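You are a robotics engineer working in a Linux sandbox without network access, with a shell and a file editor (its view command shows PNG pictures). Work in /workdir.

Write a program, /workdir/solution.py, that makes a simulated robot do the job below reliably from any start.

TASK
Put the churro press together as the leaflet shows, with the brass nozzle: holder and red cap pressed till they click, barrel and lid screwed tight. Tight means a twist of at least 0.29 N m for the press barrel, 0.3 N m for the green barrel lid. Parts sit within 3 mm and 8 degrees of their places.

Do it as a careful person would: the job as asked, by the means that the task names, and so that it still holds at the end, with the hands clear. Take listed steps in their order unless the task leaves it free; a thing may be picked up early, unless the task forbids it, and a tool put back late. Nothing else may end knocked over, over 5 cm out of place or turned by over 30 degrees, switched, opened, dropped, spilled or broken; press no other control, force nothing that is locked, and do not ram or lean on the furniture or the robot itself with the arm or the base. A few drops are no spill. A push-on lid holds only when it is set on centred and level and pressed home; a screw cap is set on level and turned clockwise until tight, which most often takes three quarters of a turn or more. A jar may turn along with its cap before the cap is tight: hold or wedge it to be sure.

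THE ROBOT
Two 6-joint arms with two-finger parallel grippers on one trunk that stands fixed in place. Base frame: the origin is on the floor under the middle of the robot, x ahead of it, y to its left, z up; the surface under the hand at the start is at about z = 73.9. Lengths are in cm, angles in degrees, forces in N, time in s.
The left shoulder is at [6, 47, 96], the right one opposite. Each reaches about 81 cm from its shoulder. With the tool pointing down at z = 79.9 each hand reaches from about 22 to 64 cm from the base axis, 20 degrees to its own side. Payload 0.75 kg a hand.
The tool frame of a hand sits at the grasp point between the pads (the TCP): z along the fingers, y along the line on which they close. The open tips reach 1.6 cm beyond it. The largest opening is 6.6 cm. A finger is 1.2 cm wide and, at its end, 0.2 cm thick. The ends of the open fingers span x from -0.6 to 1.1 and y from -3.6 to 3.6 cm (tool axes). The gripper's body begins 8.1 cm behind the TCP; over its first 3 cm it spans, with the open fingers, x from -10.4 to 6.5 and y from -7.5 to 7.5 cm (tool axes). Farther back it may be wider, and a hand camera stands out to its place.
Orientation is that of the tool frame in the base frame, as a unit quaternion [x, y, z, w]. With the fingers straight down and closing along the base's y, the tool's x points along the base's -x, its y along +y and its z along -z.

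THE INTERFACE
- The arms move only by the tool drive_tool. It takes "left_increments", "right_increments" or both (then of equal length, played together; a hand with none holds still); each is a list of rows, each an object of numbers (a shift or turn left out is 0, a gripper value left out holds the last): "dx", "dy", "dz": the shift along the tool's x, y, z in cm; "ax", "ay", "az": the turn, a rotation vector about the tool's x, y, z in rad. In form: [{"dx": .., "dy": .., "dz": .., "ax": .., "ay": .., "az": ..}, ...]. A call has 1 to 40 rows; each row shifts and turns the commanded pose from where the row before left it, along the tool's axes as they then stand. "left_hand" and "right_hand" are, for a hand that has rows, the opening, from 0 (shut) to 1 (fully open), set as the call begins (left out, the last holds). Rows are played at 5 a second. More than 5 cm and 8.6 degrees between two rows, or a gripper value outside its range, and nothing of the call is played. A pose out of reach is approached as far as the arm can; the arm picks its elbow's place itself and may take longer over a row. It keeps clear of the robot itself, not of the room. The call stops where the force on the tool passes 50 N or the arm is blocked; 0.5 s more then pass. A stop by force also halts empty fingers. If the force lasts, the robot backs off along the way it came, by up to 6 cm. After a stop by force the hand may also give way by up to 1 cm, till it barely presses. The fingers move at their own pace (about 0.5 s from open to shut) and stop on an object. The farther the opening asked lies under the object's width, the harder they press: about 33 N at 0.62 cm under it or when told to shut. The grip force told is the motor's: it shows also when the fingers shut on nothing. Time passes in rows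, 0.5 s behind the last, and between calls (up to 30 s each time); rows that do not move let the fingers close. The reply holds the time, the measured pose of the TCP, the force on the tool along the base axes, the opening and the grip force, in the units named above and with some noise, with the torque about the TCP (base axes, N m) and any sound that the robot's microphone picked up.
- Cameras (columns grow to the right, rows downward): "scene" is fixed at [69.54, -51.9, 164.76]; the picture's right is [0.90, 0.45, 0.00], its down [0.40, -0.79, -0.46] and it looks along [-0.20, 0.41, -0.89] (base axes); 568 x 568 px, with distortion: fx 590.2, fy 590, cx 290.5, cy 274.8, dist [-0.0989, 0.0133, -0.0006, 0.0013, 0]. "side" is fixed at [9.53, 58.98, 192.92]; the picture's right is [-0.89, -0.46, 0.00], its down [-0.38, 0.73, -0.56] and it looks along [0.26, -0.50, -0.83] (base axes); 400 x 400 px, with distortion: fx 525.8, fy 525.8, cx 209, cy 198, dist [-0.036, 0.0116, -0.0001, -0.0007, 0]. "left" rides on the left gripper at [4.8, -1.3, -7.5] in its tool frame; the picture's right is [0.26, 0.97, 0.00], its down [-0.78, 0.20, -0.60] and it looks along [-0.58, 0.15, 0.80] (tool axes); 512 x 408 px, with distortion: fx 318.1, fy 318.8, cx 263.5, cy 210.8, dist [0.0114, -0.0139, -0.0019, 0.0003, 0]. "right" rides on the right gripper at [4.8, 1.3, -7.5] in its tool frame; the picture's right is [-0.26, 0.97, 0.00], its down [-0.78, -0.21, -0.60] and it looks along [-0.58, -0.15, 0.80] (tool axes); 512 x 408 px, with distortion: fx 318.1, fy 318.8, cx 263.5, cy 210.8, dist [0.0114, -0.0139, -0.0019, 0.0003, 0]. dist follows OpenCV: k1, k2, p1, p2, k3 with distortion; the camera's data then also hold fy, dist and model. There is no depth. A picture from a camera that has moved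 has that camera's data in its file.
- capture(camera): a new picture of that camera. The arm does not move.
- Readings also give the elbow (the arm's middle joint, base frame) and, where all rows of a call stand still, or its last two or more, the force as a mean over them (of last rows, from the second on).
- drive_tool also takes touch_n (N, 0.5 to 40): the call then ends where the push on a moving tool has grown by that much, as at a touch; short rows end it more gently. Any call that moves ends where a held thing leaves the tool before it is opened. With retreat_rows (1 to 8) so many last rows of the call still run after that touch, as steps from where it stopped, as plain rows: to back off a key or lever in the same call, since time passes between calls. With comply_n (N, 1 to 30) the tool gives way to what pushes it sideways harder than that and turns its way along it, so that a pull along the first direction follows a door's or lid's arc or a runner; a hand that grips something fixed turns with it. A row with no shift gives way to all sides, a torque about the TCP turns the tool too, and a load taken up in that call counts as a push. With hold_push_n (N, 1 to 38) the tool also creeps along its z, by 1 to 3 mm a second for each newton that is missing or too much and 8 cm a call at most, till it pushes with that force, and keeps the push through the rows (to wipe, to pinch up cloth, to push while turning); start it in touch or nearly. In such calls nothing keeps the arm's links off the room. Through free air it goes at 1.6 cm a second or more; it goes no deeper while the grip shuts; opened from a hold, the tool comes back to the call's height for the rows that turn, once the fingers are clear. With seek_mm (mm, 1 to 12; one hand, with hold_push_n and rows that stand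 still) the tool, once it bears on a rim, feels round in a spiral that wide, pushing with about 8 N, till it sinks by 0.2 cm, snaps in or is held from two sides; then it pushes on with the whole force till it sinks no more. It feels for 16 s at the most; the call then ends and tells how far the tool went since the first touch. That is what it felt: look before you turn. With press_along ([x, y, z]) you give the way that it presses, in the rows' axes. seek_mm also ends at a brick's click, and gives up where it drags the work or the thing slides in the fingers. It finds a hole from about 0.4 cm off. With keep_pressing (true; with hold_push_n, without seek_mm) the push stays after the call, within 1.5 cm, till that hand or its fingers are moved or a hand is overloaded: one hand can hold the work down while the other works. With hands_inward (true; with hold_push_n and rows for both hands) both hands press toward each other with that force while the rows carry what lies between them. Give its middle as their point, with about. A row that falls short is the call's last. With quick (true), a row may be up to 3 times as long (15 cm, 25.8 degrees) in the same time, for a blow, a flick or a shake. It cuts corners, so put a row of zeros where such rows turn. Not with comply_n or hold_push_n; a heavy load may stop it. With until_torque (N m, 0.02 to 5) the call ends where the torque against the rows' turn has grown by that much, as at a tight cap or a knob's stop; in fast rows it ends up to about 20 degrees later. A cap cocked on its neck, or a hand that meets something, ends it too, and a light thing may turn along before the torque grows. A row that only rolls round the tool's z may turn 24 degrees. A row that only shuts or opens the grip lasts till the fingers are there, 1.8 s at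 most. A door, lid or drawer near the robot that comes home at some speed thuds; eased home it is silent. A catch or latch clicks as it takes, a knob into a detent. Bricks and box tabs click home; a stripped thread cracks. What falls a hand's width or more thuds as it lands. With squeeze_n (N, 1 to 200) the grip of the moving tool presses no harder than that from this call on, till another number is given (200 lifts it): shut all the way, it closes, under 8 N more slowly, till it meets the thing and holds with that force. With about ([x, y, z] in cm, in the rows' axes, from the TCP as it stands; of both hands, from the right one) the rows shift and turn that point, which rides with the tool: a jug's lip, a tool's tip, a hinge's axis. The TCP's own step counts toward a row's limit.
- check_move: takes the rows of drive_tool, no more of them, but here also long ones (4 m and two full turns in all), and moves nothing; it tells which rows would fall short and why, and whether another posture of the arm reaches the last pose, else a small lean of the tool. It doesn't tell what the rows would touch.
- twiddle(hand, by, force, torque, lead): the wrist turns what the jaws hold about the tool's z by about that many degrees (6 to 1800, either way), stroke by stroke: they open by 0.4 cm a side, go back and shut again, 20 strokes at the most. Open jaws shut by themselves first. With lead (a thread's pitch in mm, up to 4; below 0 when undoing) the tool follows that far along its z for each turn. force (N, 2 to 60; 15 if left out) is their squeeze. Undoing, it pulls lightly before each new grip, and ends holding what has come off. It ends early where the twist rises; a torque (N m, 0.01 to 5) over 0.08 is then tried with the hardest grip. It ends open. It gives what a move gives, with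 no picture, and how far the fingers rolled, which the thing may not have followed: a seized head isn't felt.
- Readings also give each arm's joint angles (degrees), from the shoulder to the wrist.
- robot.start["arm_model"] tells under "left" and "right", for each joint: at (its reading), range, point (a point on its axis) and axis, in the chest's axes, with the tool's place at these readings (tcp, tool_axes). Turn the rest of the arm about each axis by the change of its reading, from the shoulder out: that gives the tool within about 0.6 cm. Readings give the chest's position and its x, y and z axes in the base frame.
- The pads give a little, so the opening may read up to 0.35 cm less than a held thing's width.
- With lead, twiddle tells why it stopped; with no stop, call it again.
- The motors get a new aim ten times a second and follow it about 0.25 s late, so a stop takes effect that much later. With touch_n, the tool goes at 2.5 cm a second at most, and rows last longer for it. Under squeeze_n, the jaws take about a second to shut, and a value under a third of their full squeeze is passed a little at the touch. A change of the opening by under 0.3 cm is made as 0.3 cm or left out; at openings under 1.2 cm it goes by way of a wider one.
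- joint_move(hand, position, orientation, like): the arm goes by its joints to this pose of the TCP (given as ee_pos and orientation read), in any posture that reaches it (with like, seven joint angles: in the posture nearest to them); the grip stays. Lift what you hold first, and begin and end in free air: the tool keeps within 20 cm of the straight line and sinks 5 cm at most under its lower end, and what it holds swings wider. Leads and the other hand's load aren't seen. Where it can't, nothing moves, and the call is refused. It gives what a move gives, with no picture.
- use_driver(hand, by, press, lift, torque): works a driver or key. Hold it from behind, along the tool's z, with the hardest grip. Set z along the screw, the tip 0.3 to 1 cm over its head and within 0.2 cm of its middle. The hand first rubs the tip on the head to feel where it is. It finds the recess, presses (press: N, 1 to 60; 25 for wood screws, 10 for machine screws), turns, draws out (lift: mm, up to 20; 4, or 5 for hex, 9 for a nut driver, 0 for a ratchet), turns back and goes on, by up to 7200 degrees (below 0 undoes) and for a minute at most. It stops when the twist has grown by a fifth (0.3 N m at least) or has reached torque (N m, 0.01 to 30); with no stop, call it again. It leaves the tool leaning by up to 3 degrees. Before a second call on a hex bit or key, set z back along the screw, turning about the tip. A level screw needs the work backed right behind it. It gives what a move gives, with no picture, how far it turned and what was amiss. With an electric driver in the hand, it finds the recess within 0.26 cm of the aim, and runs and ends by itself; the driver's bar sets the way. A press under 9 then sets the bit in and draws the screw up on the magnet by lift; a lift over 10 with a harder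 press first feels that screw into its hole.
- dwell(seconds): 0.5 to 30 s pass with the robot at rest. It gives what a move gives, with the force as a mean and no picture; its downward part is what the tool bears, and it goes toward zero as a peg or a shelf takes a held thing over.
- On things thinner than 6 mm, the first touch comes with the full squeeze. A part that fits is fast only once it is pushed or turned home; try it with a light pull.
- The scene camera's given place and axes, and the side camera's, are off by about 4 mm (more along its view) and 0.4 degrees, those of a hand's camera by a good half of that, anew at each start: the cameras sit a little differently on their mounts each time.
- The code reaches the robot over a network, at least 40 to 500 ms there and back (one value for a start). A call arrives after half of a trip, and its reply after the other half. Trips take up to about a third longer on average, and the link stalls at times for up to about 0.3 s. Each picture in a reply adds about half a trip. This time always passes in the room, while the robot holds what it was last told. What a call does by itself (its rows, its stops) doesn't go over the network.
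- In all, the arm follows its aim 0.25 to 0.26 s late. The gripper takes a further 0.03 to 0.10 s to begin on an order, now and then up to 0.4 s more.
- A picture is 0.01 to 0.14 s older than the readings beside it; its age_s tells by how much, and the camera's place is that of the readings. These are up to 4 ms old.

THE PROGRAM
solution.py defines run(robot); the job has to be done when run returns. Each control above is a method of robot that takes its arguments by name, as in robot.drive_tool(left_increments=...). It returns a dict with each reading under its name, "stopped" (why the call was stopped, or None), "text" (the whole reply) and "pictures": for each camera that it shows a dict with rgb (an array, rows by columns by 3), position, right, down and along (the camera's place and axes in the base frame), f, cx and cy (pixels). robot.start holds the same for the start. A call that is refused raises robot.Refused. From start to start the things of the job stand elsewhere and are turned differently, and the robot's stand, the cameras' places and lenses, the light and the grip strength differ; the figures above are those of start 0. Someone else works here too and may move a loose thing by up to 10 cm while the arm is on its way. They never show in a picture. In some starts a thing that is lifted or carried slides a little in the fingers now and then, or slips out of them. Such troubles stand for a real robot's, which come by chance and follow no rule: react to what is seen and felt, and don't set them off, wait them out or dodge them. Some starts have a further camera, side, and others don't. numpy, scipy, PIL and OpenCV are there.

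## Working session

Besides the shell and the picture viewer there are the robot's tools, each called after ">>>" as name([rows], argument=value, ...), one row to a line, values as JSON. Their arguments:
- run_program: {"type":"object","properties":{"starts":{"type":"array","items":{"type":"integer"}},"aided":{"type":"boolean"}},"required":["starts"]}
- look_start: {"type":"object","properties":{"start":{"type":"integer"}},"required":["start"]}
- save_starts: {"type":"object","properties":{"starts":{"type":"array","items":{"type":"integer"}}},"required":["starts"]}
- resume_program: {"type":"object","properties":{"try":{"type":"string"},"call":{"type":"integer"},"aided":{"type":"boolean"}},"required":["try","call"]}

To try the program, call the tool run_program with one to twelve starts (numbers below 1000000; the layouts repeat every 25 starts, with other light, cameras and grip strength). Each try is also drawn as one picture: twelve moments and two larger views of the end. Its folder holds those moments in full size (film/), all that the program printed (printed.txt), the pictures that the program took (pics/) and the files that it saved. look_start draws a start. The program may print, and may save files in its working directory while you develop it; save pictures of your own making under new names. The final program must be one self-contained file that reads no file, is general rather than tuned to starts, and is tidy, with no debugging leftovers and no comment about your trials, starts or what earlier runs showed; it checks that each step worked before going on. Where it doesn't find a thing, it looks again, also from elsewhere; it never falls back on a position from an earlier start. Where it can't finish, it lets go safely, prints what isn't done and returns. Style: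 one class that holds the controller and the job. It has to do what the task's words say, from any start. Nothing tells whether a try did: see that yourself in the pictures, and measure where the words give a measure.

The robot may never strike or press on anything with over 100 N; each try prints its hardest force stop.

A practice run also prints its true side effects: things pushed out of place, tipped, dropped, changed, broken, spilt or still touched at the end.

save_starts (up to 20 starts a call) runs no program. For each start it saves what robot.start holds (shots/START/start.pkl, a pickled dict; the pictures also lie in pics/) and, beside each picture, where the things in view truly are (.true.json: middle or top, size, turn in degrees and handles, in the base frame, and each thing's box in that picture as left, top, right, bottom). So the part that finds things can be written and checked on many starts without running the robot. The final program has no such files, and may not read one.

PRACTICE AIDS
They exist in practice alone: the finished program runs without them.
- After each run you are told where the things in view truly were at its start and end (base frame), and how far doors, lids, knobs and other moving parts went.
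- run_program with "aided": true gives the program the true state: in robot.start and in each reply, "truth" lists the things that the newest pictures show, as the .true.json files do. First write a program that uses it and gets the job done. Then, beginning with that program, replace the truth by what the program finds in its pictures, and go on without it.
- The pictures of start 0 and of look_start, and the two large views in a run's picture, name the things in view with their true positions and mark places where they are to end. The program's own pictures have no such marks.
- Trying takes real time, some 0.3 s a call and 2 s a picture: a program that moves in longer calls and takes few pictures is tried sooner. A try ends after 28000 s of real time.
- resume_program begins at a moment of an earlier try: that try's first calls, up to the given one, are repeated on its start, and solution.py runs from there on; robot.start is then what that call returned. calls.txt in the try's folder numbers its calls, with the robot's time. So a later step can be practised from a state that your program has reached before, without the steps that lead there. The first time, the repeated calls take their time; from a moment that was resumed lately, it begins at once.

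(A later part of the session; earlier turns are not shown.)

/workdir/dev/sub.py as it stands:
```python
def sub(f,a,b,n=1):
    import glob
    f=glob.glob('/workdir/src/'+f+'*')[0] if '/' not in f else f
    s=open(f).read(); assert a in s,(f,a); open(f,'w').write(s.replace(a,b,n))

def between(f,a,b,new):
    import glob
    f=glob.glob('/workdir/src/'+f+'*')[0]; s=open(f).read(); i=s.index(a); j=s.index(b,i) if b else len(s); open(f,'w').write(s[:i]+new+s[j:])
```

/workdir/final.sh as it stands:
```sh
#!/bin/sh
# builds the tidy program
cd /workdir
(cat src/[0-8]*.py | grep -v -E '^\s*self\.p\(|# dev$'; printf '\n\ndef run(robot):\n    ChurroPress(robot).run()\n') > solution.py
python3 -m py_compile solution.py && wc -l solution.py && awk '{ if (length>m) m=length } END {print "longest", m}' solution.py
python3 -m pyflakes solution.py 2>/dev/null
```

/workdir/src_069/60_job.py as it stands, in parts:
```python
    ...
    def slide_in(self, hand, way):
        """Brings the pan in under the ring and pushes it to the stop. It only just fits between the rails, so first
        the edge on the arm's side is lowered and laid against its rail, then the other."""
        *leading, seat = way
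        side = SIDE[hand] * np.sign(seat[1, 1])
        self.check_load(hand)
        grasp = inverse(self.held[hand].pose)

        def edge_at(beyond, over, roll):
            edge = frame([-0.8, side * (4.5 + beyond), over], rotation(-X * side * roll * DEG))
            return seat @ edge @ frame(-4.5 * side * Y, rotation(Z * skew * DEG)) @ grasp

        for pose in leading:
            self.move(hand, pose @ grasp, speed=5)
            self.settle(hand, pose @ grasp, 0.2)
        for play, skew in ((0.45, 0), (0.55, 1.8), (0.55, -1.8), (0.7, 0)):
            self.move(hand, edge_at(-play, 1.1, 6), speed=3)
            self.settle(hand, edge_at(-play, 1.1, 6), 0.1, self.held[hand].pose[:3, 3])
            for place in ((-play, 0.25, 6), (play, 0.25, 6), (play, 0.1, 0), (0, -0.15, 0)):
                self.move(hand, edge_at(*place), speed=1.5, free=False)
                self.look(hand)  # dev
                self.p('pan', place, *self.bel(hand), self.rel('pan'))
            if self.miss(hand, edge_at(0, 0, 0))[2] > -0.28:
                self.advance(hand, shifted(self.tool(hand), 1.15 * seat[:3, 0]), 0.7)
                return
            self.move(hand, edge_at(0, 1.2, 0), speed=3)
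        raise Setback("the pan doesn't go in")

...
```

View /workdir/pics/a.png

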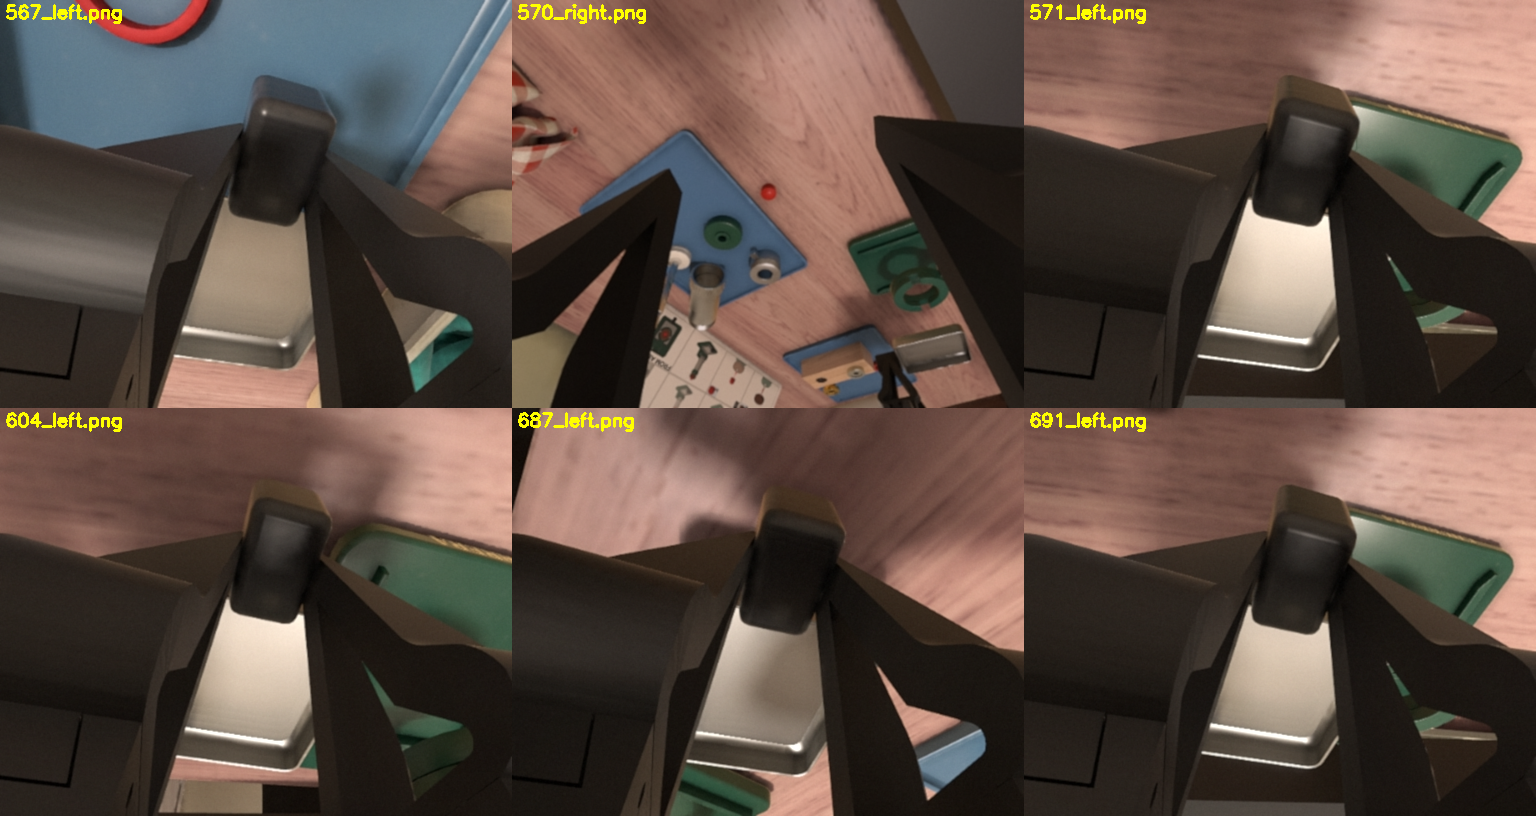

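```bash
cd /workdir && grep -n "def slide_in" -A32 src/60*.py | grep "self.p"; cat dev/panhist.py; cat dev/x_pan.py; ls runs | tail -42 | tr '\n' ' '; for r in runs/06[1-4]*; do echo $r; head -c 2500 $r/dev.txt; done
```

```text
222-                self.p('pan', place, *self.bel(hand), self.rel('pan'))
exec(open('/workdir/dev/off.py').read())
for run in sorted(sum((glob.glob(f'/workdir/runs/{a}*/views.pkl') for a in sys.argv[1:]),[])):
    V,M=pickle.load(open(run,'rb')); last=None; out=[]
    for v in V:
        s=v.truth.get('green press stand'); p=v.truth.get('drip pan')
        if s and p:
            r=rotation(Z*(s['yaw']+90)*DEG).T@(np.array(p['centre'])-s['centre'])
            if abs(r[0]+3.8)<1.5 and abs(r[1])<1 and r[2]<-1.25:
                k=np.array([r[0],s['yaw']/30])
                if last is None or np.abs(k-last).max()>.08: out.append(f"{v.n}:{r[0]:.2f}/{s['yaw']:.0f}"); last=k
    print(run.split('/')[3],V[-1].n,' '.join(out))
def experiment(d):
    d.aim_anew(); d.persist('pan'); d.done.append('pan'); d.checkpoint('after'); d.place_stand(); d.checkpoint('placed')
047_start80 048_start80 049_start81 050_start94 051_start80 052_start99 053_start80 054_start116 054_start117 054_start118 054_start121 054_start124 055_start117 056_start101 056_start102 056_start104 056_start105 056_start106 057_start107 057_start111 057_start112 057_start123 058_start112 059_start107 060_start203 060_start208 060_start210 060_start219 060_start220 061_start208 062_start208 063_start208 064_start208 065_start208 066_start208 067_start208 068_start219 069_start209 069_start213 069_start215 069_start222 069_start233 runs/061_start208
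runs/062_start208
[44 92s] find stand [0.68 0.62] ('off', array([0.49, 0.03, 0.04]), 'tilt', 0, 0)
[44 92s] find left_tray [0.47 0.64] ('off', array([ 0.56, -0.03, -0.02]), 'tilt', 1, 0)
[44 92s] find right_tray [0.72 0.72] ('off', array([ 0.45, -0.05, -0.1 ]), 'tilt', 0, 0)
[44 92s] find pan [0.66 0.6 ] ('off', array([ 0.73,  0.06, -0.14]), 'tilt', 0, 0)
[44 92s] find barrel [0.19 0.27] [0.52 0.54] ('off', array([ 0.48, -0.1 ,  0.12]), 'tilt', 89, 89)
[44 92s] find lid [0.67 0.58] ('off', array([0.4 , 0.01, 0.13]), 'tilt', 0, 0)
[44 92s] find disc [0.79 0.65] ('off', array([ 0.46, -0.06,  0.07]), 'tilt', 0, 0)
[44 92s] find seal [0.75 0.74] ('off', array([0.67, 0.04, 0.09]), 'tilt', 0, 0)
[44 92s] find cap [0.53 0.73] [0.18 0.34] ('off', array([ 0.36,  0.01, -0.07]), 'tilt', 0, 0)
[44 92s] find holder [0.59 0.62] [0.25 0.32] ('off', array([ 0.47,  0.04, -0.03]), 'tilt', 0, 0)
[44 92s] find plunger [0.56 0.6 ] [0.29 0.43] ('off', array([ 0.43, -0.01,  0.2 ]), 'tilt', 1, 0)
[44 92s] find steel_nozzle [0.61 0.5 ] ('off', array([0.63, 0.05, 0.06]), 'tilt', 0, 0)
[44 92s] find nozzle [0.41 0.41] [0.15 0.3 ] ('off', array([0.62, 0.  , 0.11]), 'tilt', 6, 5)
[46 125s] sight stand 0.58 0.35 0.65 [0.01 0.05 0.02] ('off', array([0.5 , 0.08, 0.07]), 'tilt', 0, 0)
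[52 134s] width left 3.97 [49.29  3.54] [42.7   2.98] [-0.09  0.   -1.  ]
[53 135s] drag 0 [42.69  5.56 80.18] 0.07 73.0 0 e 4.0 0.66 lag 2.7 [18.  3. -4.] -1.19 3.99
[54 136s] drag 2 [41.98  5.58 80.18] 0.38 73.0 0 e 4.72 0.68 lag 2.84 [17.  4. -5.] -1.79 4.01
[55 137s] drag 4 [41.21  5.44 80.16] 0.55 73.0 0 e 5.37 0.77 lag 2.95 [15.  4. -5.] -2.23 3.99
[56 138s] drag 6 [40.33  5.22 80.13] 0.58 74.0 0 e 5.77 0.9 lag 2.95 [16.  5. -5.] -2.4 4.01
[57 138s] drag 8 [39.51  4.93 80.11] 0.52 75.0 0 e 5.76 0.87 lag 2.92 [14.  4. -6.] -2.33 4.01
[58 139s] drag 11 [38.59  4.68 80.07] 0.47 77.0 0 e 5.83 0.95 lag 2.86 [15.  4. -5.] -2.05 4.01
[59 140s] drag 13 [37.67  4.42 80.06] 0.39 78.0 0 e 5.7 0.96 lag 2.8 [13.  4. -6.] -1.9 4.01
[60 141s] drag 16 [36.88  4.07 80.04] 0.37 79.0 0 e 5.51 0.86 lag 2.92 [12.  5. -5.] -2.21 4.01
[66 147s] sight stand 0.55 0.34 0.62 [-0.35 -0.37  0.01] ('off', array([0.52, 0.08, 0.06]), 'tilt', 0, 0)
[69 156s] sight stand 0.64 0.41 0.56 [-0.1   0.05 -0.03] ('off', array([0.41, 0.14, 0.02]), 'tilt', 0, 0)
[77 167s] width right 3.99 [42.62  2.82] [36.08  2.35] [-0.34  0.   -0.94]
[78 168s] drag 0 [35.83  3.8  80.27] 0.01 80.0 0 e 4.0 0.42 lag 3.06 [19. -2. -1.] -0.69 4.01
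[79 169s] drag 2 [35.13  3.74 80.2runs/063_start208
[176 315s] sight stand 0.57 0.37 0.67 [ 0.66  0.44 -0.01] ('off', array([ 0.49,  0.26, -0.02]), 'tilt', 1, 0)
[184 325s] width left 3.97 [31.07  1.72] [31.6 -2.5] [ 0.  0. -1.]
[185 326s] drag 0 [25.61  2.02 80.2 ] 0.45 84.0 0 e 4.0 0.63 lag 2.05 [-14.   2.   2.] -2.92 4.01
[186 327s] drag 1 [25.6   1.27 80.2 ] 0.14 83.0 0 e 4.81 0.74 lag 2.13 [-14.   3.   0.] -3.51 4.01
[187 328s] drag 3 [25.56  0.52 80.19] 0.07 82.0 0 e 5.29 0.75 lag 2.23 [-16.   2.   0.] -3.86 4.01
[188 329s] drag 5 [25.52 -0.2  80.22] -0.0 83.0 0 e 5.74 0.73 lag 2.34 [-16.   3.  -1.] -4.19 3.99
[189 329s] drag 7 [25.57 -1.   80.19] -0.05 83.0 0 e 6.26 0.8 lag 2.44 [-17.   2.  -0.] -4.56 4.01
[190 330s] drag 10 [25.46 -1.87 80.17] 0.16 82.0 0 e 6.55 0.87 lag 2.51 [-18.   2.  -0.] -4.78 3.99
[196 336s] sight stand 0.59 0.34 0.66 [-0.16 -0.26 -0.01] ('off', array([ 0.46,  0.22, -0.03]), 'tilt', 0, 0)
[203 353s] sight stand 0.61 0.56 0.75 [-0.01 -0.09  0.01] ('off', array([ 0.46,  0.12, -0.02]), 'tilt', 0, 0)
[210 369s] sight stand 0.6 0.56 0.84 [-0.02  0.02 -0.  ] ('off', array([ 0.43,  0.14, -0.02]), 'tilt', 0, 0)
[217 384s] lean pan 0.6 0.63 2.18
[217 384s] inspect pan 3 0.6 0.59 [ 0.1  -0.06 -0.04] [ 0.83 -1.47] ('true', array([-1.11,  0.03,  1.65]), 0.0, 0)
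[217 384s] CHECKPOINT holder
[221 392s] place holder 0.69 179
[221 392s] place stand 0.55 43
[221 392s] place right_tray 0.9 56
[221 392s] place barrel 0.62 314
[221 392s] place lid 0.0 0
[221 392s] place cap 0.0 0
[221 392s] place plunger 0.69 165
[223 394s] place stand 0.62 707
[224 394s] sight holder 0.68 0.44 0.65 [-0.1  -0.05 -0.02] ('off', array([ 0.36, -0.01, -0.06]), 'tilt', 0, 0)
[224 394s] sight right_tray 0.89 0.32 0.46 [-0.15 -0.05  0.07] ('off', array([ 0.3 , -0.1 , -0.04]), 'tilt', 0, 0)
[224 394s] TAKE holder right 10.0 6.6 0.86
[231 404s] width 4.73 33.1 [0.01 0.09 0.05]
[233 406s] load holder 0.64 0.64 [-0.12 -0.02  0.  ] [-0.13  0.32 -0.54] ('off', array([ 0.39, -0.01, -0.11]), 'tilt', 1, 0)
[235 411s] place stand 0.6 662
[236 411s] load holder 0.61 0.6 [0.01 0.03 0.02] [ 0.14 -0.05 -0.02] ('off', array([ 0.43,  0.21, -0.1 ]), 'tilt', 0, 0)
[236 411s] lineup 0.64 308 [-0.1  -0.04]
[246 421s] lower -0.13 believed [ 0.11 -0.07  7.65] [-0.05  0.34] [-3.9 -6.8 -0.7] ('true', array([-0.  ,  0.03,  7.75]), -181.0, 0)
[257 439s] lean holder 0.65 0.66 3.41
[257 439s] inspect holder 3 0.65 0.64 [-0.22 -0.07  0.73] [-3.04 -0.67] ('true', array([0.1 , 0.04, 7.75]), -182.0, 2)
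[260 445s] place stand 0.55 613
[272 457s]    >> runs/064_start208
[221 396s] sight stand 0.61 0.56 0.75 [0.04 0.06 0.03] ('off', array([ 0.48,  0.14, -0.04]), 'tilt', 0, 0)
[228 411s] sight stand 0.58 0.51 0.85 [-0.01  0.02 -0.02] ('off', array([ 0.48,  0.17, -0.05]), 'tilt', 0, 0)
[235 427s] lean pan 0.63 0.64 4.88
[235 427s] inspect pan 3 0.63 0.58 [0.25 0.03 0.3 ] [ 3.53 -1.96] ('true', array([-1.1 , -0.07,  1.95]), 1.0, 4)
[237 431s] place stand 0.65 855
[237 431s] place right_tray 0.0 0
[239 433s] place stand 0.6 752
[240 433s] sight pan 0.69 0.45 0.7 [ 0.01 -0.15  0.32] ('off', array([ 0.52, -0.  ,  0.15]), 'tilt', 4, 4)
[240 433s] TAKE pan right 0.0 3.9 3.51
[249 446s] width 2.13 33.1 [-0.1   0.05  0.11]
[251 447s] load pan 0.52 0.55 [-0.15  0.03 -0.07] [ 0.22 -2.    0.09] ('off', array([ 0.44, -0.05,  0.14]), 'tilt', 6, 4)
[252 447s] place stand 0.6 726
[253 447s] load pan 0.54 0.56 [-0.01 -0.02 -0.02] [ 0.24 -0.13  0.12] ('off', array([0.44, 0.06, 0.15]), 'tilt', 6, 4)
[264 458s] pan (-0.45, 0.25, 6) believed [-1.72 -0.41  2.46] [0.02 6.17] ('true', array([-1.79, -0.32,  2.25]), -1.0, 5)
[266 459s] pan (0.45, 0.25, 6) believed [-1.73  0.11  2.33] [0.28 6.4 ] ('true', array([-1.73,  0.28,  2.25]), -1.0, 5)
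[268 461s] pan (0.45, 0.1, 0) believed [-1.58  0.16  2.  ] [0.1  0.34] ('true', array([-1.62,  0.09,  1.85]), -1.0, 2)
[270 462s] pan (0, -0.15, 0) believed [-1.75 -0.    1.87] [-0.13  0.11] ('true', array([-1.81, -0.02,  1.75]), -1.0, 1)
[284 490s] lean pan 0.59 0.62 2.14
[284 490s] inspect pan 3 0.59 0.56 [ 0.06  0.01 -0.07] [0.82 1.02] ('true', array([-1.01,  0.03,  1.65]), -1.0, 0)
[284 490s] CHECKPOINT holder
[288 497s] place holder 0.74 182
[288 497s] place stand 0.53 54
[288 497s] place right_tray 0.87 58
[288 497s] place barrel 0.59 313
[288 497s] place lid 0.0 0
[288 497s] place cap 0.0 0
[288 497s] place plunger 0.7 167
[290 499s] place stand 0.61 734
[291 499s] sight holder 0.67 0.44 0.64 [-0.07 -0.04 -0.03] ('off', array([ 0.39,  0.  , -0.07]), 'tilt', 0, 0)
[291 499s] sight right_tray 0.88 0.32 0.45 [-0.13 -0.05  0.06] ('off', array([ 0.32, -0.1 , -0.04]), 'tilt', 0, 0)
[291 499s] TAKE holder right 10.0 6.6 0.86
[297 509s] width 4.73 33.2 [-0.06 -0.07 -0.1 ]
[299 510s] load holder 0.61 0.62 [0.06 0.03 0.01] [-0.1   0.87  0.16] ('off', array([ 0.38,  0.01, -0.09]), 'tilt', 1, 1)
[301 516s] place stand 0.58 697
[302 516s] load holder 0.59 0.62 [ 0.01 -0.04  0.05] [ 0.04 -0.15  0.03] ('off', array([ 0.45,  0.17, -0.14]), 'tilt', 0, 0)
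[302 516s] lineup 0.6 287 [-0.06 -0.08]
[311 524s] lower -0.12 belihead: cannot open 'runs/061_start208/dev.txt' for reading: No such file or directory
```

```bash
cd /workdir && for r in $(ls -d runs/0[4-6]*); do s=${r##*start}; l=$((s%25)); if [ -f $r/dev.txt ] && grep -q " pan (" $r/dev.txt; then echo "$r L$l  tries $(grep -c 'pan (0, -0.15' $r/dev.txt)"; if [ $l = 3 -o $l = 8 -o $l = 15 -o $l = 18 ]; then grep -E "\] pan \(|TAKE pan|load pan|inspect pan" $r/dev.txt | cut -c1-170; fi; fi; done
```

```text
runs/045_start60 L10  tries 1
runs/045_start67 L17  tries 1
runs/045_start68 L18  tries 0
[147 257s] TAKE pan left 10.0 3.9 4.69
[160 272s] load pan 0.68 0.67 [ 0.04 -0.11  0.01] [-0.05 -0.06  0.44] ('off', array([ 0.37, -0.07,  0.05]), 'tilt', 0, 1)
[164 284s] load pan 0.63 0.65 [-0.01 -0.05  0.06] [ 0.31  0.39 -0.18] ('off', array([0.4 , 0.14, 0.14]), 'tilt', 1, 0)
[178 305s] pan (-0.44999999999999996, 0.25, 6) believed [-2.18  0.07  3.41] [0.64 4.61] ('true', array([-2.09,  0.31,  3.15]), 0.0, 5)
[181 310s] load pan 0.63 0.62 [0.09 0.01 0.1 ] [-0.04  1.74  0.2 ] ('off', array([0.37, 0.21, 0.1 ]), 'tilt', 4, 4)
[183 319s] load pan 0.63 0.63 [-0.07  0.04  0.02] [-0.44 -0.17  0.13] ('off', array([0.21, 0.06, 0.07]), 'tilt', 1, 2)
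[273 507s] TAKE pan left 10.0 3.9 4.55
[284 521s] load pan 0.66 0.59 [ 0.04 -0.1   0.02] [ 0.03 -0.17 -0.05] ('off', array([0.26, 0.05, 0.17]), 'tilt', 0, 0)
[287 528s] load pan 0.63 0.67 [ 0.03 -0.    0.06] [0.03 0.31 0.27] ('off', array([0.37, 0.08, 0.11]), 'tilt', 0, 0)
[300 549s] pan (-0.44999999999999996, 0.25, 6) believed [-2.08  0.22  2.74] [0.71 4.57] ('true', array([-2.08,  0.41,  2.75]), 1.0, 4)
[303 554s] load pan 0.32 0.58 [-0.57 -0.03  0.72] [-0.58  0.25  0.1 ] ('off', array([-0.03,  0.14, -0.46]), 'tilt', 3, 4)
[305 566s] load pan 0.59 0.64 [0.04 0.04 0.  ] [-0.04  0.07  0.05] ('off', array([ 0.59, -0.22, -0.41]), 'tilt', 1, 2)
[373 727s] TAKE pan left 10.0 3.9 4.55
[384 740s] load pan 0.65 0.66 [ 0.1  -0.12  0.05] [ 0.06 -0.13  0.35] ('off', array([0.31, 0.02, 0.1 ]), 'tilt', 0, 0)
[388 750s] load pan 0.67 0.7 [ 0.01 -0.03  0.04] [0.08 0.07 0.23] ('off', array([0.37, 0.24, 0.12]), 'tilt', 1, 1)
[395 762s] pan (-0.44999999999999996, 0.25, 6) believed [-1.96 -0.36  2.82] [-0.03  5.95] ('true', array([-1.95, -0.2 ,  2.65]), 1.0, 6)
[398 766s] load pan 0.68 0.65 [-0.04 -0.01  0.01] [ 0.04 -0.05 -0.09] ('off', array([0.32, 0.16, 0.15]), 'tilt', 6, 6)
[400 778s] load pan 0.61 0.62 [-0.    0.02  0.02] [-0.11 -0.1   0.01] ('off', array([0.3 , 0.03, 0.11]), 'tilt', 0, 0)
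[468 939s] TAKE pan left 10.0 3.9 4.54
[477 952s] load pan 0.64 0.63 [ 0.07 -0.12  0.03] [0.08 0.02 0.37] ('off', array([0.23, 0.06, 0.05]), 'tilt', 1, 1)
[481 961s] load pan 0.67 0.69 [-0.01 -0.02 -0.01] [ 0.13 -0.17  0.08] ('off', array([0.36, 0.22, 0.09]), 'tilt', 1, 0)
[494 980s] pan (-0.44999999999999996, 0.25, 6) believed [-1.96 -0.03  2.95] [0.46 5.2 ] ('true', array([-2.01,  0.2 ,  2.85]), 1.0, 5)
runs/046_start76 L1  tries 1
runs/046_start78 L3  tries 1
[168 314s] TAKE pan left 0.0 3.9 1.2
[180 330s] load pan 0.63 0.66 [-0.02 -0.14  0.02] [ 0.12 -0.26  0.65] ('off', array([-0.32,  0.08, -0.11]), 'tilt', 0, 0)
[184 344s] load pan 0.63 0.63 [0.06 0.02 0.03] [-0.18  0.27 -0.05] ('off', array([-0.15,  0.29, -0.09]), 'tilt', 0, 1)
[193 357s] pan (-0.45, 0.25, 6) believed [-1.87  0.65  2.38] [ 0.2  -6.13] ('true', array([-1.81,  0.62,  2.35]), 1.0, 6)
[195 359s] pan (0.45, 0.25, 6) believed [-1.59 -0.16  2.32] [-0.05 -6.26] ('true', array([-1.6 , -0.28,  2.25]), 1.0, 6)
[197 361s] pan (0.45, 0.1, 0) believed [-1.57 -0.2   1.9 ] [ 0.05 -0.27] ('true', array([-1.5 , -0.18,  1.85]), 1.0, 1)
[199 363s] pan (0, -0.15, 0) believed [-1.76 -0.05  1.75] [ 0.04 -0.04] ('true', array([-1.7 ,  0.02,  1.75]), 1.0, 1)
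[213 386s] inspect pan 3 0.71 0.57 [0.13 0.09 0.08] [1.4  0.98] ('true', array([-1.  , -0.1 ,  1.65]), 0.0, 0)
runs/046_start80 L5  tries 1
runs/046_start81 L6  tries 1
runs/046_start92 L17  tries 1
runs/046_start93 L18  tries 1
[113 261s] TAKE pan left 0.0 3.9 1.57
[121 274s] load pan 0.55 0.58 [-0.03 -0.1   0.  ] [-0.12 -0.45  0.36] ('off', array([ 0.41, -0.08,  0.  ]), 'tilt', 0, 0)
[125 288s] load pan 0.56 0.56 [-0.01 -0.02  0.02] [-0.14 -0.06  0.25] ('off', array([ 0.33,  0.12, -0.01]), 'tilt', 0, 1)
[131 300s] pan (-0.45, 0.25, 6) believed [-1.74  0.49  2.55] [ 0.04 -6.29] ('true', array([-1.69,  0.36,  2.55]), 0.0, 6)
[133 302s] pan (0.45, 0.25, 6) believed [-1.65 -0.15  2.52] [-0.12 -6.62] ('true', array([-1.61, -0.25,  2.45]), 0.0, 6)
[135 305s] pan (0.45, 0.1, 0) believed [-1.54 -0.22  1.88] [ 0.03 -0.51] ('true', array([-1.51, -0.15,  1.85]), 0.0, 1)
[137 307s] pan (0, -0.15, 0) believed [-1.72  0.04  1.75] [ 0.16 -0.39] ('true', array([-1.7 ,  0.16,  1.75]), 0.0, 1)
[150 331s] inspect pan 3 0.64 0.57 [0.08 0.1  0.04] [1.35 1.01] ('true', array([-0.9 , -0.07,  1.65]), 0.0, 0)
runs/046_start94 L19  tries 1
runs/046_start96 L21  tries 1
runs/046_start98 L23  tries 1
runs/054_start116 L16  tries 4
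runs/054_start117 L17  tries 1
runs/054_start118 L18  tries 1
[115 226s] TAKE pan left 0.0 3.9 1.27
[125 240s] load pan 0.59 0.6 [ 0.02 -0.04  0.03] [-0.03  0.03  0.14] ('off', array([ 0.39, -0.05, -0.15]), 'tilt', 0, 0)
[129 253s] load pan 0.57 0.6 [ 0.04  0.03 -0.01] [ 0.02 -0.63 -0.22] ('off', array([ 0.32,  0.13, -0.15]), 'tilt', 1, 0)
[138 265s] pan (-0.45, 0.25, 6) believed [-1.78  0.48  2.31] [-0.1  -5.95] ('true', array([-1.79,  0.34,  2.25]), 0.0, 6)
[140 267s] pan (0.45, 0.25, 6) believed [-1.62 -0.06  2.48] [ 0.08 -6.52] ('true', array([-1.62, -0.27,  2.45]), 0.0, 7)
[142 268s] pan (0.45, 0.1, 0) believed [-1.58 -0.11  1.87] [ 0.12 -0.39] ('true', array([-1.61, -0.17,  1.85]), 0.0, 1)
[144 270s] pan (0, -0.15, 0) believed [-1.7   0.06  1.82] [ 0.01 -0.27] ('true', array([-1.7 ,  0.04,  1.75]), 0.0, 1)
[157 290s] inspect pan 3 0.67 0.59 [ 0.09 -0.03 -0.01] [ 0.92 -0.61] ('true', array([-1.01, -0.  ,  1.65]), 0.0, 0)
[198 364s] inspect pan 3 0.55 0.6 [ 0.13 -0.03  0.03] [ 2.08 -1.39] ('true', array([-1.1 , -0.13,  1.65]), 1.0, 0)
[219 407s] inspect pan 3 0.57 0.6 [ 0.03  0.05 -0.1 ] [ 1.31 -0.3 ] ('true', array([-1.  , -0.13,  1.65]), 0.0, 0)
runs/054_start121 L21  tries 2
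runs/054_start124 L24  tries 1
runs/056_start101 L1  tries 1
runs/056_start102 L2  tries 1
runs/056_start104 L4  tries 1
runs/056_start105 L5  tries 1
runs/056_start106 L6  tries 1
runs/057_start107 L7  tries 1
runs/057_start111 L11  tries 1
runs/057_start112 L12  tries 1
runs/057_start123 L23  tries 1
runs/062_start208 L8  tries 1
[133 250s] TAKE pan left 0.0 3.9 1.32
[141 260s] load pan 0.55 0.6 [-0.07 -0.06  0.11] [ 0.21 -0.5  -0.05] ('off', array([0.56, 0.07, 0.  ]), 'tilt', 1, 0)
[145 273s] load pan 0.58 0.58 [ 0.05  0.01 -0.01] [-0.15 -0.15  0.79] ('off', array([ 0.33,  0.28, -0.04]), 'tilt', 0, 0)
[153 285s] pan (-0.45, 0.25, 6) believed [-1.77  0.55  2.43] [ 0.03 -6.1 ] ('true', array([-1.84,  0.48,  2.45]), 0.0, 6)
[155 286s] pan (0.45, 0.25, 6) believed [-1.73 -0.15  2.47] [-0.02 -6.2 ] ('true', array([-1.9 , -0.23,  2.45]), 0.0, 6)
[157 288s] pan (0.45, 0.1, 0) believed [-1.6  -0.2   1.94] [-0.19 -0.43] ('true', array([-1.71, -0.01,  1.95]), 0.0, 0)
[159 289s] pan (0, -0.15, 0) believed [-1.72  0.01  1.66] [-0.18  0.02] ('true', array([-1.82,  0.18,  1.65]), 0.0, 0)
[172 310s] inspect pan 3 0.63 0.54 [ 0.04 -0.08 -0.3 ] [-0.51 -0.09] ('true', array([-1.02,  0.13,  1.65]), 0.0, 0)
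[213 381s] inspect pan 3 0.61 0.61 [ 0.11 -0.05  0.02] [ 1.16 -1.8 ] ('true', array([-1.  , -0.07,  1.65]), 0.0, 0)
runs/064_start208 L8  tries 1
[235 427s] inspect pan 3 0.63 0.58 [0.25 0.03 0.3 ] [ 3.53 -1.96] ('true', array([-1.1 , -0.07,  1.95]), 1.0, 4)
[240 433s] TAKE pan right 0.0 3.9 3.51
[251 447s] load pan 0.52 0.55 [-0.15  0.03 -0.07] [ 0.22 -2.    0.09] ('off', array([ 0.44, -0.05,  0.14]), 'tilt', 6, 4)
[253 447s] load pan 0.54 0.56 [-0.01 -0.02 -0.02] [ 0.24 -0.13  0.12] ('off', array([0.44, 0.06, 0.15]), 'tilt', 6, 4)
[264 458s] pan (-0.45, 0.25, 6) believed [-1.72 -0.41  2.46] [0.02 6.17] ('true', array([-1.79, -0.32,  2.25]), -1.0, 5)
[266 459s] pan (0.45, 0.25, 6) believed [-1.73  0.11  2.33] [0.28 6.4 ] ('true', array([-1.73,  0.28,  2.25]), -1.0, 5)
[268 461s] pan (0.45, 0.1, 0) believed [-1.58  0.16  2.  ] [0.1  0.34] ('true', array([-1.62,  0.09,  1.85]), -1.0, 2)
[270 462s] pan (0, -0.15, 0) believed [-1.75 -0.    1.87] [-0.13  0.11] ('true', array([-1.81, -0.02,  1.75]), -1.0, 1)
[284 490s] inspect pan 3 0.59 0.56 [ 0.06  0.01 -0.07] [0.82 1.02] ('true', array([-1.01,  0.03,  1.65]), -1.0, 0)
```

```bash
cd /workdir && grep -h "pan (0, -0.15" runs/0[4-6]*/dev.txt | cut -c1-150; sed -n '545,590p' runs/069_start233/calls.txt | tr '\n' ';'; cat /tmp/d1.txt /tmp/d2.txt | cut -c1-600
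```

```text
[163 374s] pan (0, -0.15, 0) believed [-1.53 -0.01  1.75] [-0.2   0.33] ('true', array([-1.6 , -0.08,  1.75]), 0.0, 1)
[130 234s] pan (0, -0.15, 0) believed [-1.74  0.05  1.59] [-0.04  0.1 ] ('true', array([-1.7 ,  0.04,  1.75]), -1.0, 1)
[191 418s] pan (0, -0.15, 0) believed [-1.69 -0.13  1.62] [-0.33  0.3 ] ('true', array([-1.7 , -0.08,  1.65]), -1.0, 0)
[199 363s] pan (0, -0.15, 0) believed [-1.76 -0.05  1.75] [ 0.04 -0.04] ('true', array([-1.7 ,  0.02,  1.75]), 1.0, 1)
[159 413s] pan (0, -0.15, 0) believed [-1.76 -0.2   1.86] [-0.14  0.43] ('true', array([-1.71, -0.14,  1.75]), 1.0, 1)
[129 243s] pan (0, -0.15, 0) believed [-1.69  0.03  1.69] [-0.27  0.47] ('true', array([-1.51,  0.  ,  1.65]), 0.0, 1)
[132 247s] pan (0, -0.15, 0) believed [-1.66 -0.04  1.59] [-0.03 -0.19] ('true', array([-1.7 , -0.06,  1.75]), 0.0, 1)
[137 307s] pan (0, -0.15, 0) believed [-1.72  0.04  1.75] [ 0.16 -0.39] ('true', array([-1.7 ,  0.16,  1.75]), 0.0, 1)
[129 250s] pan (0, -0.15, 0) believed [-1.74 -0.04  1.48] [-0.07  0.16] ('true', array([-1.8 , -0.04,  1.65]), -1.0, 1)
[128 245s] pan (0, -0.15, 0) believed [-1.63 -0.06  1.72] [ 0.1  -0.14] ('true', array([-1.5 , -0.1 ,  1.75]), 0.0, 1)
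[197 348s] pan (0, -0.15, 0) believed [-1.73 -0.14  1.64] [-0.08  0.44] ('true', array([-1.7 , -0.06,  1.65]), 0.0, 0)
[135 263s] pan (0, -0.15, 0) believed [-1.62 -0.4   2.2 ] [-0.37  0.72] ('true', array([-1.71, -0.42,  2.35]), -2.0, 2)
[146 275s] pan (0, -0.15, 0) believed [-1.73 -0.28  2.18] [-0.03  0.48] ('true', array([-1.81, -0.32,  2.35]), -2.0, 2)
[157 287s] pan (0, -0.15, 0) believed [-1.77 -0.27  2.17] [-0.25  0.73] ('true', array([-1.91, -0.32,  2.35]), -2.0, 2)
[254 512s] pan (0, -0.15, 0) believed [-1.65  0.02  1.7 ] [ 0.06 -0.01] ('true', array([-1.7 , -0.02,  1.75]), -1.0, 1)
[120 246s] pan (0, -0.15, 0) believed [-1.79 -0.07  1.68] [-0.14  0.03] ('true', array([-1.8 , -0.08,  1.75]), 0.0, 1)
[144 270s] pan (0, -0.15, 0) believed [-1.7   0.06  1.82] [ 0.01 -0.27] ('true', array([-1.7 ,  0.04,  1.75]), 0.0, 1)
[131 274s] pan (0, -0.15, 0) believed [-1.83 -0.06  1.53] [0.01 0.15] ('true', array([-1.81, -0.02,  2.25]), 0.0, 8)
[233 518s] pan (0, -0.15, 0) believed [-1.71 -0.21  1.89] [-0.37  0.47] ('true', array([-1.8 , -0.12,  1.65]), 0.0, 0)
[132 235s] pan (0, -0.15, 0) believed [-1.71 -0.14  1.74] [-0.2   0.25] ('true', array([-1.7 , -0.06,  1.55]), 0.0, 0)
[125 282s] pan (0, -0.15, 0) believed [-1.82 -0.01  1.59] [0.22 0.28] ('true', array([-1.9 ,  0.06,  1.65]), 0.0, 0)
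[133 258s] pan (0, -0.15, 0) believed [-1.72 -0.12  1.77] [0.01 0.39] ('true', array([-1.62, -0.09,  1.75]), 0.0, 1)
[191 412s] pan (0, -0.15, 0) believed [-1.74 -0.07  1.65] [-0.04  0.34] ('true', array([-1.8 , -0.04,  1.75]), -1.0, 1)
[133 276s] pan (0, -0.15, 0) believed [-1.93  0.04  1.66] [-0.14 -0.04] ('true', array([-2.  ,  0.08,  1.75]), -1.0, 1)
[133 237s] pan (0, -0.15, 0) believed [-1.77  0.11  1.68] [0.1  0.22] ('true', array([-1.62,  0.06,  1.65]), -1.0, 1)
[234 512s] pan (0, -0.15, 0) believed [-1.76 -0.    1.78] [-0.19  0.08] ('true', array([-1.8 ,  0.04,  1.65]), 0.0, 1)
[283 599s] pan (0, -0.15, 0) believed [-1.82 -0.02  1.67] [0.05 0.05] ('true', array([-1.8 , -0.04,  1.75]), 0.0, 1)
[197 404s] pan (0, -0.15, 0) believed [-1.74 -0.09  1.78] [-0.17  0.29] ('true', array([-1.6 , -0.13,  1.55]), 0.0, 0)
[208 434s] pan (0, -0.15, 0) believed [-1.78 -0.06  1.72] [-0.    0.18] ('true', array([-1.8 ,  0.  ,  1.65]), 0.0, 0)
[159 289s] pan (0, -0.15, 0) believed [-1.72  0.01  1.66] [-0.18  0.02] ('true', array([-1.82,  0.18,  1.65]), 0.0, 0)
[270 462s] pan (0, -0.15, 0) believed [-1.75 -0.    1.87] [-0.13  0.11] ('true', array([-1.81, -0.02,  1.75]), -1.0, 1)
545 834.1 s drive_tool;546 835.8 s drive_tool;547 837.7 s drive_tool;548 838.7 s drive_tool;549 839.6 s drive_tool;550 841.0 s drive_tool;551 843.1 s drive_tool;552 844.8 s drive_tool;553 846.3 s drive_tool;554 847.6 s drive_tool;555 848.9 s drive_tool;556 852.8 s drive_tool;557 852.9 s capture;558 862.5 s drive_tool;559 862.7 s capture;560 865.4 s drive_tool;561 866.9 s drive_tool;562 868.2 s drive_tool;563 869.7 s drive_tool;564 870.5 s drive_tool;565 872.4 s drive_tool;566 874.1 s drive_tool;567 875.2 s drive_tool;568 877.2 s drive_tool;569 878.5 s drive_tool;570 879.8 s drive_tool;571 882.5 s drive_tool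;572 886.4 s drive_tool;573 886.5 s capture;574 889.9 s drive_tool;575 890.1 s capture;576 896.3 s drive_tool;577 896.5 s capture;578 899.9 s drive_tool;579 900.0 s capture;580 905.2 s drive_tool;581 905.3 s capture;582 908.4 s drive_tool;583 908.6 s capture;584 911.6 s drive_tool;585 911.8 s capture;586 914.9 s drive_tool;587 915.0 s capture;588 922.2 s drive_tool;589 922.4 s capture;590 925.4 s drive_tool;0 0 OK 52s 
1 1 OK 46s 
2 2 OK 42s 
3 3 OK 53s 
4 4 OK 59s 
5 5 OK 42s 
6 6 OK 44s 
7 7 OK 44s 
13 13 OK 48s 
14 14 OK 53s 
15 15 OK 50s 
16 16 OK 47s 
17 17 OK 56s no right_tray
18 18 OK 44s 
19 19 OK 38s 
20 20 OK 37s 
```

```bash
cd /workdir && cat > solution.py <<'EOF'
def run(robot):
    r=robot.capture(camera="scene")
    for t in r["truth"]:
        if 'pan' in t['name'] or 'stand' in t['name']: print(t)
EOF
```

```text
(no output)
```

>>> resume_program(try="069_start233", call=553, aided=true)

```text
start 233: the program ran to its end; ended at 847 s after 1 calls; force stops 0; side effects: cp pan is still touched; picture: runs/070_start233/film.png
truly, at the start (base frame, cm): green press stand middle [47.8, 3.8, 79.0], turned 73.0 degrees; drip pan middle [59.1, 34.1, 76.7], turned -96.0 degrees; brass star nozzle middle [61.6, 25.1, 77.7], turned 113.0 degrees; red seal ring middle [50.1, 30.0, 75.7], turned -96.0 degrees; plunger middle [59.2, -21.9, 82.1], turned -95.0 degrees; wooden palm disc middle [54.3, -30.1, 76.1], turned -131.0 degrees; nozzle holder middle [49.0, -12.0, 77.0], turned -95.0 degrees; press barrel middle [60.9, -13.7, 78.2], turned -143.0 degrees; green barrel lid middle [49.8, -20.9, 76.3], turned -104.0 degrees; red end cap middle [40.1, -21.8, 75.5], turned 115.0 degrees; plain steel nozzle middle [53.0, 21.4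, 77.8], turned -96.0 degrees; plunger tray middle [53.7, -21.9, 75.3], turned -95.0 degrees; nozzle tray middle [56.7, 27.6, 77.0], turned -96.0 degrees
truly, at the end (base frame, cm): green press stand middle [30.2, 1.6, 79.0], turned 78.0 degrees; drip pan middle [34.9, 0.5, 77.7], turned 78.0 degrees; brass star nozzle middle [61.6, 25.1, 77.7], turned 113.0 degrees; red seal ring middle [50.1, 30.0, 75.7], turned -96.0 degrees; plunger middle [59.2, -21.9, 82.1], turned -95.0 degrees; wooden palm disc middle [54.3, -30.1, 76.1], turned -131.0 degrees; nozzle holder middle [49.0, -12.0, 77.0], turned -95.0 degrees; press barrel middle [60.9, -13.7, 78.2], turned -143.0 degrees; green barrel lid middle [49.8, -20.9, 76.3], turned -104.0 degrees; red end cap middle [40.1, -21.8, 75.5], turned 115.0 degrees; plain steel nozzle middle [53.0, 21.4, 77.8], turned -96.0 degrees; plunger tray middle [53.7, -21.9, 75.3], turned -95.0 degrees; nozzle tray middle [56.7, 27.6, 77.0], turned -96.0 degrees; churro press leaflet middle [82.4, 2.5, 88.0], turned -96.0 degrees
{'name': 'green press stand', 'centre': [30.2, 1.6, 79.0], 'size': [14.0, 17.0, 8.7], 'yaw': 78.0, 'tilt': 0, 'foot_top_z': [74.7, 83.4]}
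{'name': 'drip pan', 'centre': [34.9, 0.5, 77.7], 'size': [9.0, 13.6, 2.8], 'yaw': 78.0, 'tilt': 0, 'foot_top_z': [76.3, 79.2]}
```

```bash
cd /workdir && ./final.sh; cat /tmp/d1.txt /tmp/d2.txt | cut -c1-600
```

```text
1680 solution.py
longest 120
0 0 OK 52s 
1 1 OK 46s 
2 2 OK 42s 
3 3 OK 53s 
4 4 OK 59s 
5 5 OK 42s 
6 6 OK 44s 
7 7 OK 44s 
8 8 OK 44s no left_tray
9 9 OK 47s 
10 10 OK 47s 
11 11 OK 46s 
12 12 OK 41s 
13 13 OK 48s 
14 14 OK 53s 
15 15 OK 50s 
16 16 OK 47s 
17 17 OK 56s no right_tray
18 18 OK 44s 
19 19 OK 38s 
20 20 OK 37s 
21 21 OK 45s 
22 22 OK 69s aside barrel
23 23 OK 40s 
24 24 OK 41s 
```

```bash
cd /workdir && python - <<'EOF'
exec(open('/workdir/dev/sub.py').read())
sub('60',"edge_at(0, 0, 0))[2] > -0.28","edge_at(0, 0, 0))[2] > -0.42")
EOF
./final.sh; export OMP_NUM_THREADS=1 OPENBLAS_NUM_THREADS=1; (python dev/dry.py 100 124 1 > /tmp/d1.txt 2>&1 &  python dev/dry.py 125 149 1 > /tmp/d2.txt 2>&1; wait); cat /tmp/d1.txt /tmp/d2.txt | cut -c1-500
```

```text
1680 solution.py
longest 120
Still running in the background as job /tmp/bash_jobs.1000/4284964ce66e (pid 24819).
```

```bash
cat /tmp/d1.txt /tmp/d2.txt | cut -c1-420
```

```text
100 0 OK 47s holder to [ 46. -21.] t90 | holder to [ 46. -22.] t90 | holder to [ 46. -21.] t90
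101 1 FAIL 24s pan to [49. 50.] t0 | pan to [49. 50.] t0 | pan to [24.  3.] t0 | aside pan | aside pan | aside pan | ** Setback with the pan: no hand can bring the pan to its place. | aside pan | aside pan | aside pan | ** Setback with the pan: no hand can bring the pan to its place. | aside pan | aside pan | aside pan | ** Setback with the pan: no hand can bring the pan to its place. | ** Not done: pan, holder, nozz
102 2 OK 44s pan to [35. 19.] t0 | lid to [ 48. -24.] t0 | cap to [ 31. -13.] t0
103 3 OK 52s seal to [38.  7.] t0 | cap to [ 39. -31.] t0
104 4 OK 53s disc to [ 47. -27.] t0
105 5 OK 49s plunger to [ 57. -26.] t0 | disc to [ 62. -31.] t0 | disc to [ 59. -24.] t0
106 6 OK 46s pan to [27. 10.] t0 | pan to [25. 11.] t0 | plunger to [ 57. -27.] t0
107 7 OK 41s 
108 8 OK 42s no left_tray | pan to [53. 34.] t0 | pan to [52. 34.] t0 | pan to [44.  6.] t0
109 9 OK 53s plunger to [ 59. -32.] t0 | lid to [ 49. -33.] t0 | lid to [ 50. -25.] t0
110 10 OK 45s 
111 11 OK 50s pan to [26. 15.] t0 | pan to [25. 13.] t0 | seal to [51. 33.] t0
112 12 OK 38s 
113 13 OK 51s seal to [51. 34.] t0 | lid to [ 48. -21.] t0 | disc to [ 59. -32.] t0
114 14 OK 48s pan to [47. 26.] t0 | pan to [51. 22.] t0 | barrel to [ 40. -10.] t92
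115 15 OK 48s lid to [ 38. -31.] t0 | cap to [ 30. -19.] t0
116 16 FAIL 13s pan to [24.  7.] t0 | ** Setback with the pan: no hand can take the pan. | ** Setback with the pan: no hand can take the pan. | ** Setback with the pan: no hand can take the pan. | ** Setback with the pan: no hand can take the pan. | ** Setback with the pan: no hand can take the pan. | ** Not done: pan, holder, nozzle, seal, barrel, plunger, lid, disc, cap; the pan failed 6 times.
117 17 OK 70s no right_tray | pan to [49. 35.] t0 | seal to [46. 41.] t0 | seal to [43. 11.] t0
118 18 OK 49s pan to [53. 29.] t0 | disc to [ 52. -32.] t0
119 19 OK 44s holder to [47. -4.] t0 | holder to [ 31. -13.] t0 | holder to [ 34. -12.] t90
120 20 OK 47s seal to [52. 22.] t0 | cap to [ 38. -36.] t0
121 21 OK 209s holder to [43. -9.] t0 | nozzle to [34. 16.] t76 | nozzle to [33. 21.] t76 | aside nozzle
122 22 OK 74s holder to [34.  9.] t90 | aside holder | disc to [42. -5.] t0
123 23 OK 119s holder to [43. -1.] t0 | nozzle to [59. 30.] t76 | aside nozzle | lid to [ 40. -18.] t0
124 24 OK 45s barrel to [ 51. -15.] t0 | plunger to [ 56. -15.] t0 | plunger to [ 53. -11.] t0
125 0 OK 47s holder to [ 47. -20.] t0 | barrel to [43. -2.] t0 | plunger to [ 60. -28.] t0
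126 1 OK 51s seal to [43. 44.] t0
127 2 OK 35s plunger to [ 60. -15.] t0
128 3 OK 125s pan to [56. 29.] t0 | pan to [35. 14.] t0 | nozzle to [58. 22.] t76 | aside nozzle
129 4 OK 46s 
130 5 OK 35s pan to [31. 20.] t0
131 6 OK 39s holder to [ 44. -20.] t0
132 7 OK 121s nozzle to [42.  8.] t76 | aside nozzle
133 8 OK 40s no left_tray
134 9 OK 205s pan to [54. 24.] t0 | holder to [ 53. -25.] t0 | nozzle to [45. 11.] t76 | aside nozzle | aside nozzle
135 10 OK 65s pan to [25. 13.] t0 | seal to [46. 28.] t0 | seal to [55. 30.] t0
136 11 OK 66s seal to [48. 32.] t0 | seal to [39. 32.] t0 | disc to [ 56. -25.] t0
137 12 OK 51s holder to [ 51. -12.] t0 | holder to [ 51. -12.] t0 | plunger to [ 47. -21.] t0
138 13 OK 58s plunger to [ 62. -18.] t0 | plunger to [ 34. -15.] t97
139 14 OK 52s lid to [ 47. -33.] t0
140 15 OK 51s pan to [40. 17.] t0 | seal to [55. 24.] t0 | plunger to [ 56. -34.] t0
141 16 OK 53s seal to [50. 22.] t0 | barrel to [52. -8.] t92
142 17 OK 51s no right_tray | lid to [ 44. -24.] t0 | lid to [ 46. -23.] t0
143 18 OK 38s pan to [34. 33.] t0 | pan to [30. 41.] t0 | pan to [34. 14.] t0
144 19 OK 40s disc to [ 49. -16.] t0 | disc to [ 47. -21.] t0
145 20 FAIL 400s holder to [ 52. -18.] t0 | nozzle to [64. 13.] t76 | ** Setback with the nozzle: no hand can take the nozzle. | ** Setback with the nozzle: no hand can take the nozzle. | ** Setback with the nozzle: no hand can take the nozzle. | ** Setback with the nozzle: no hand can take the nozzle. | ** Setback with the nozzle: no hand can take the nozzle. | ** Not done: nozzle, seal, barrel, plunger, lid, disc, 
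```

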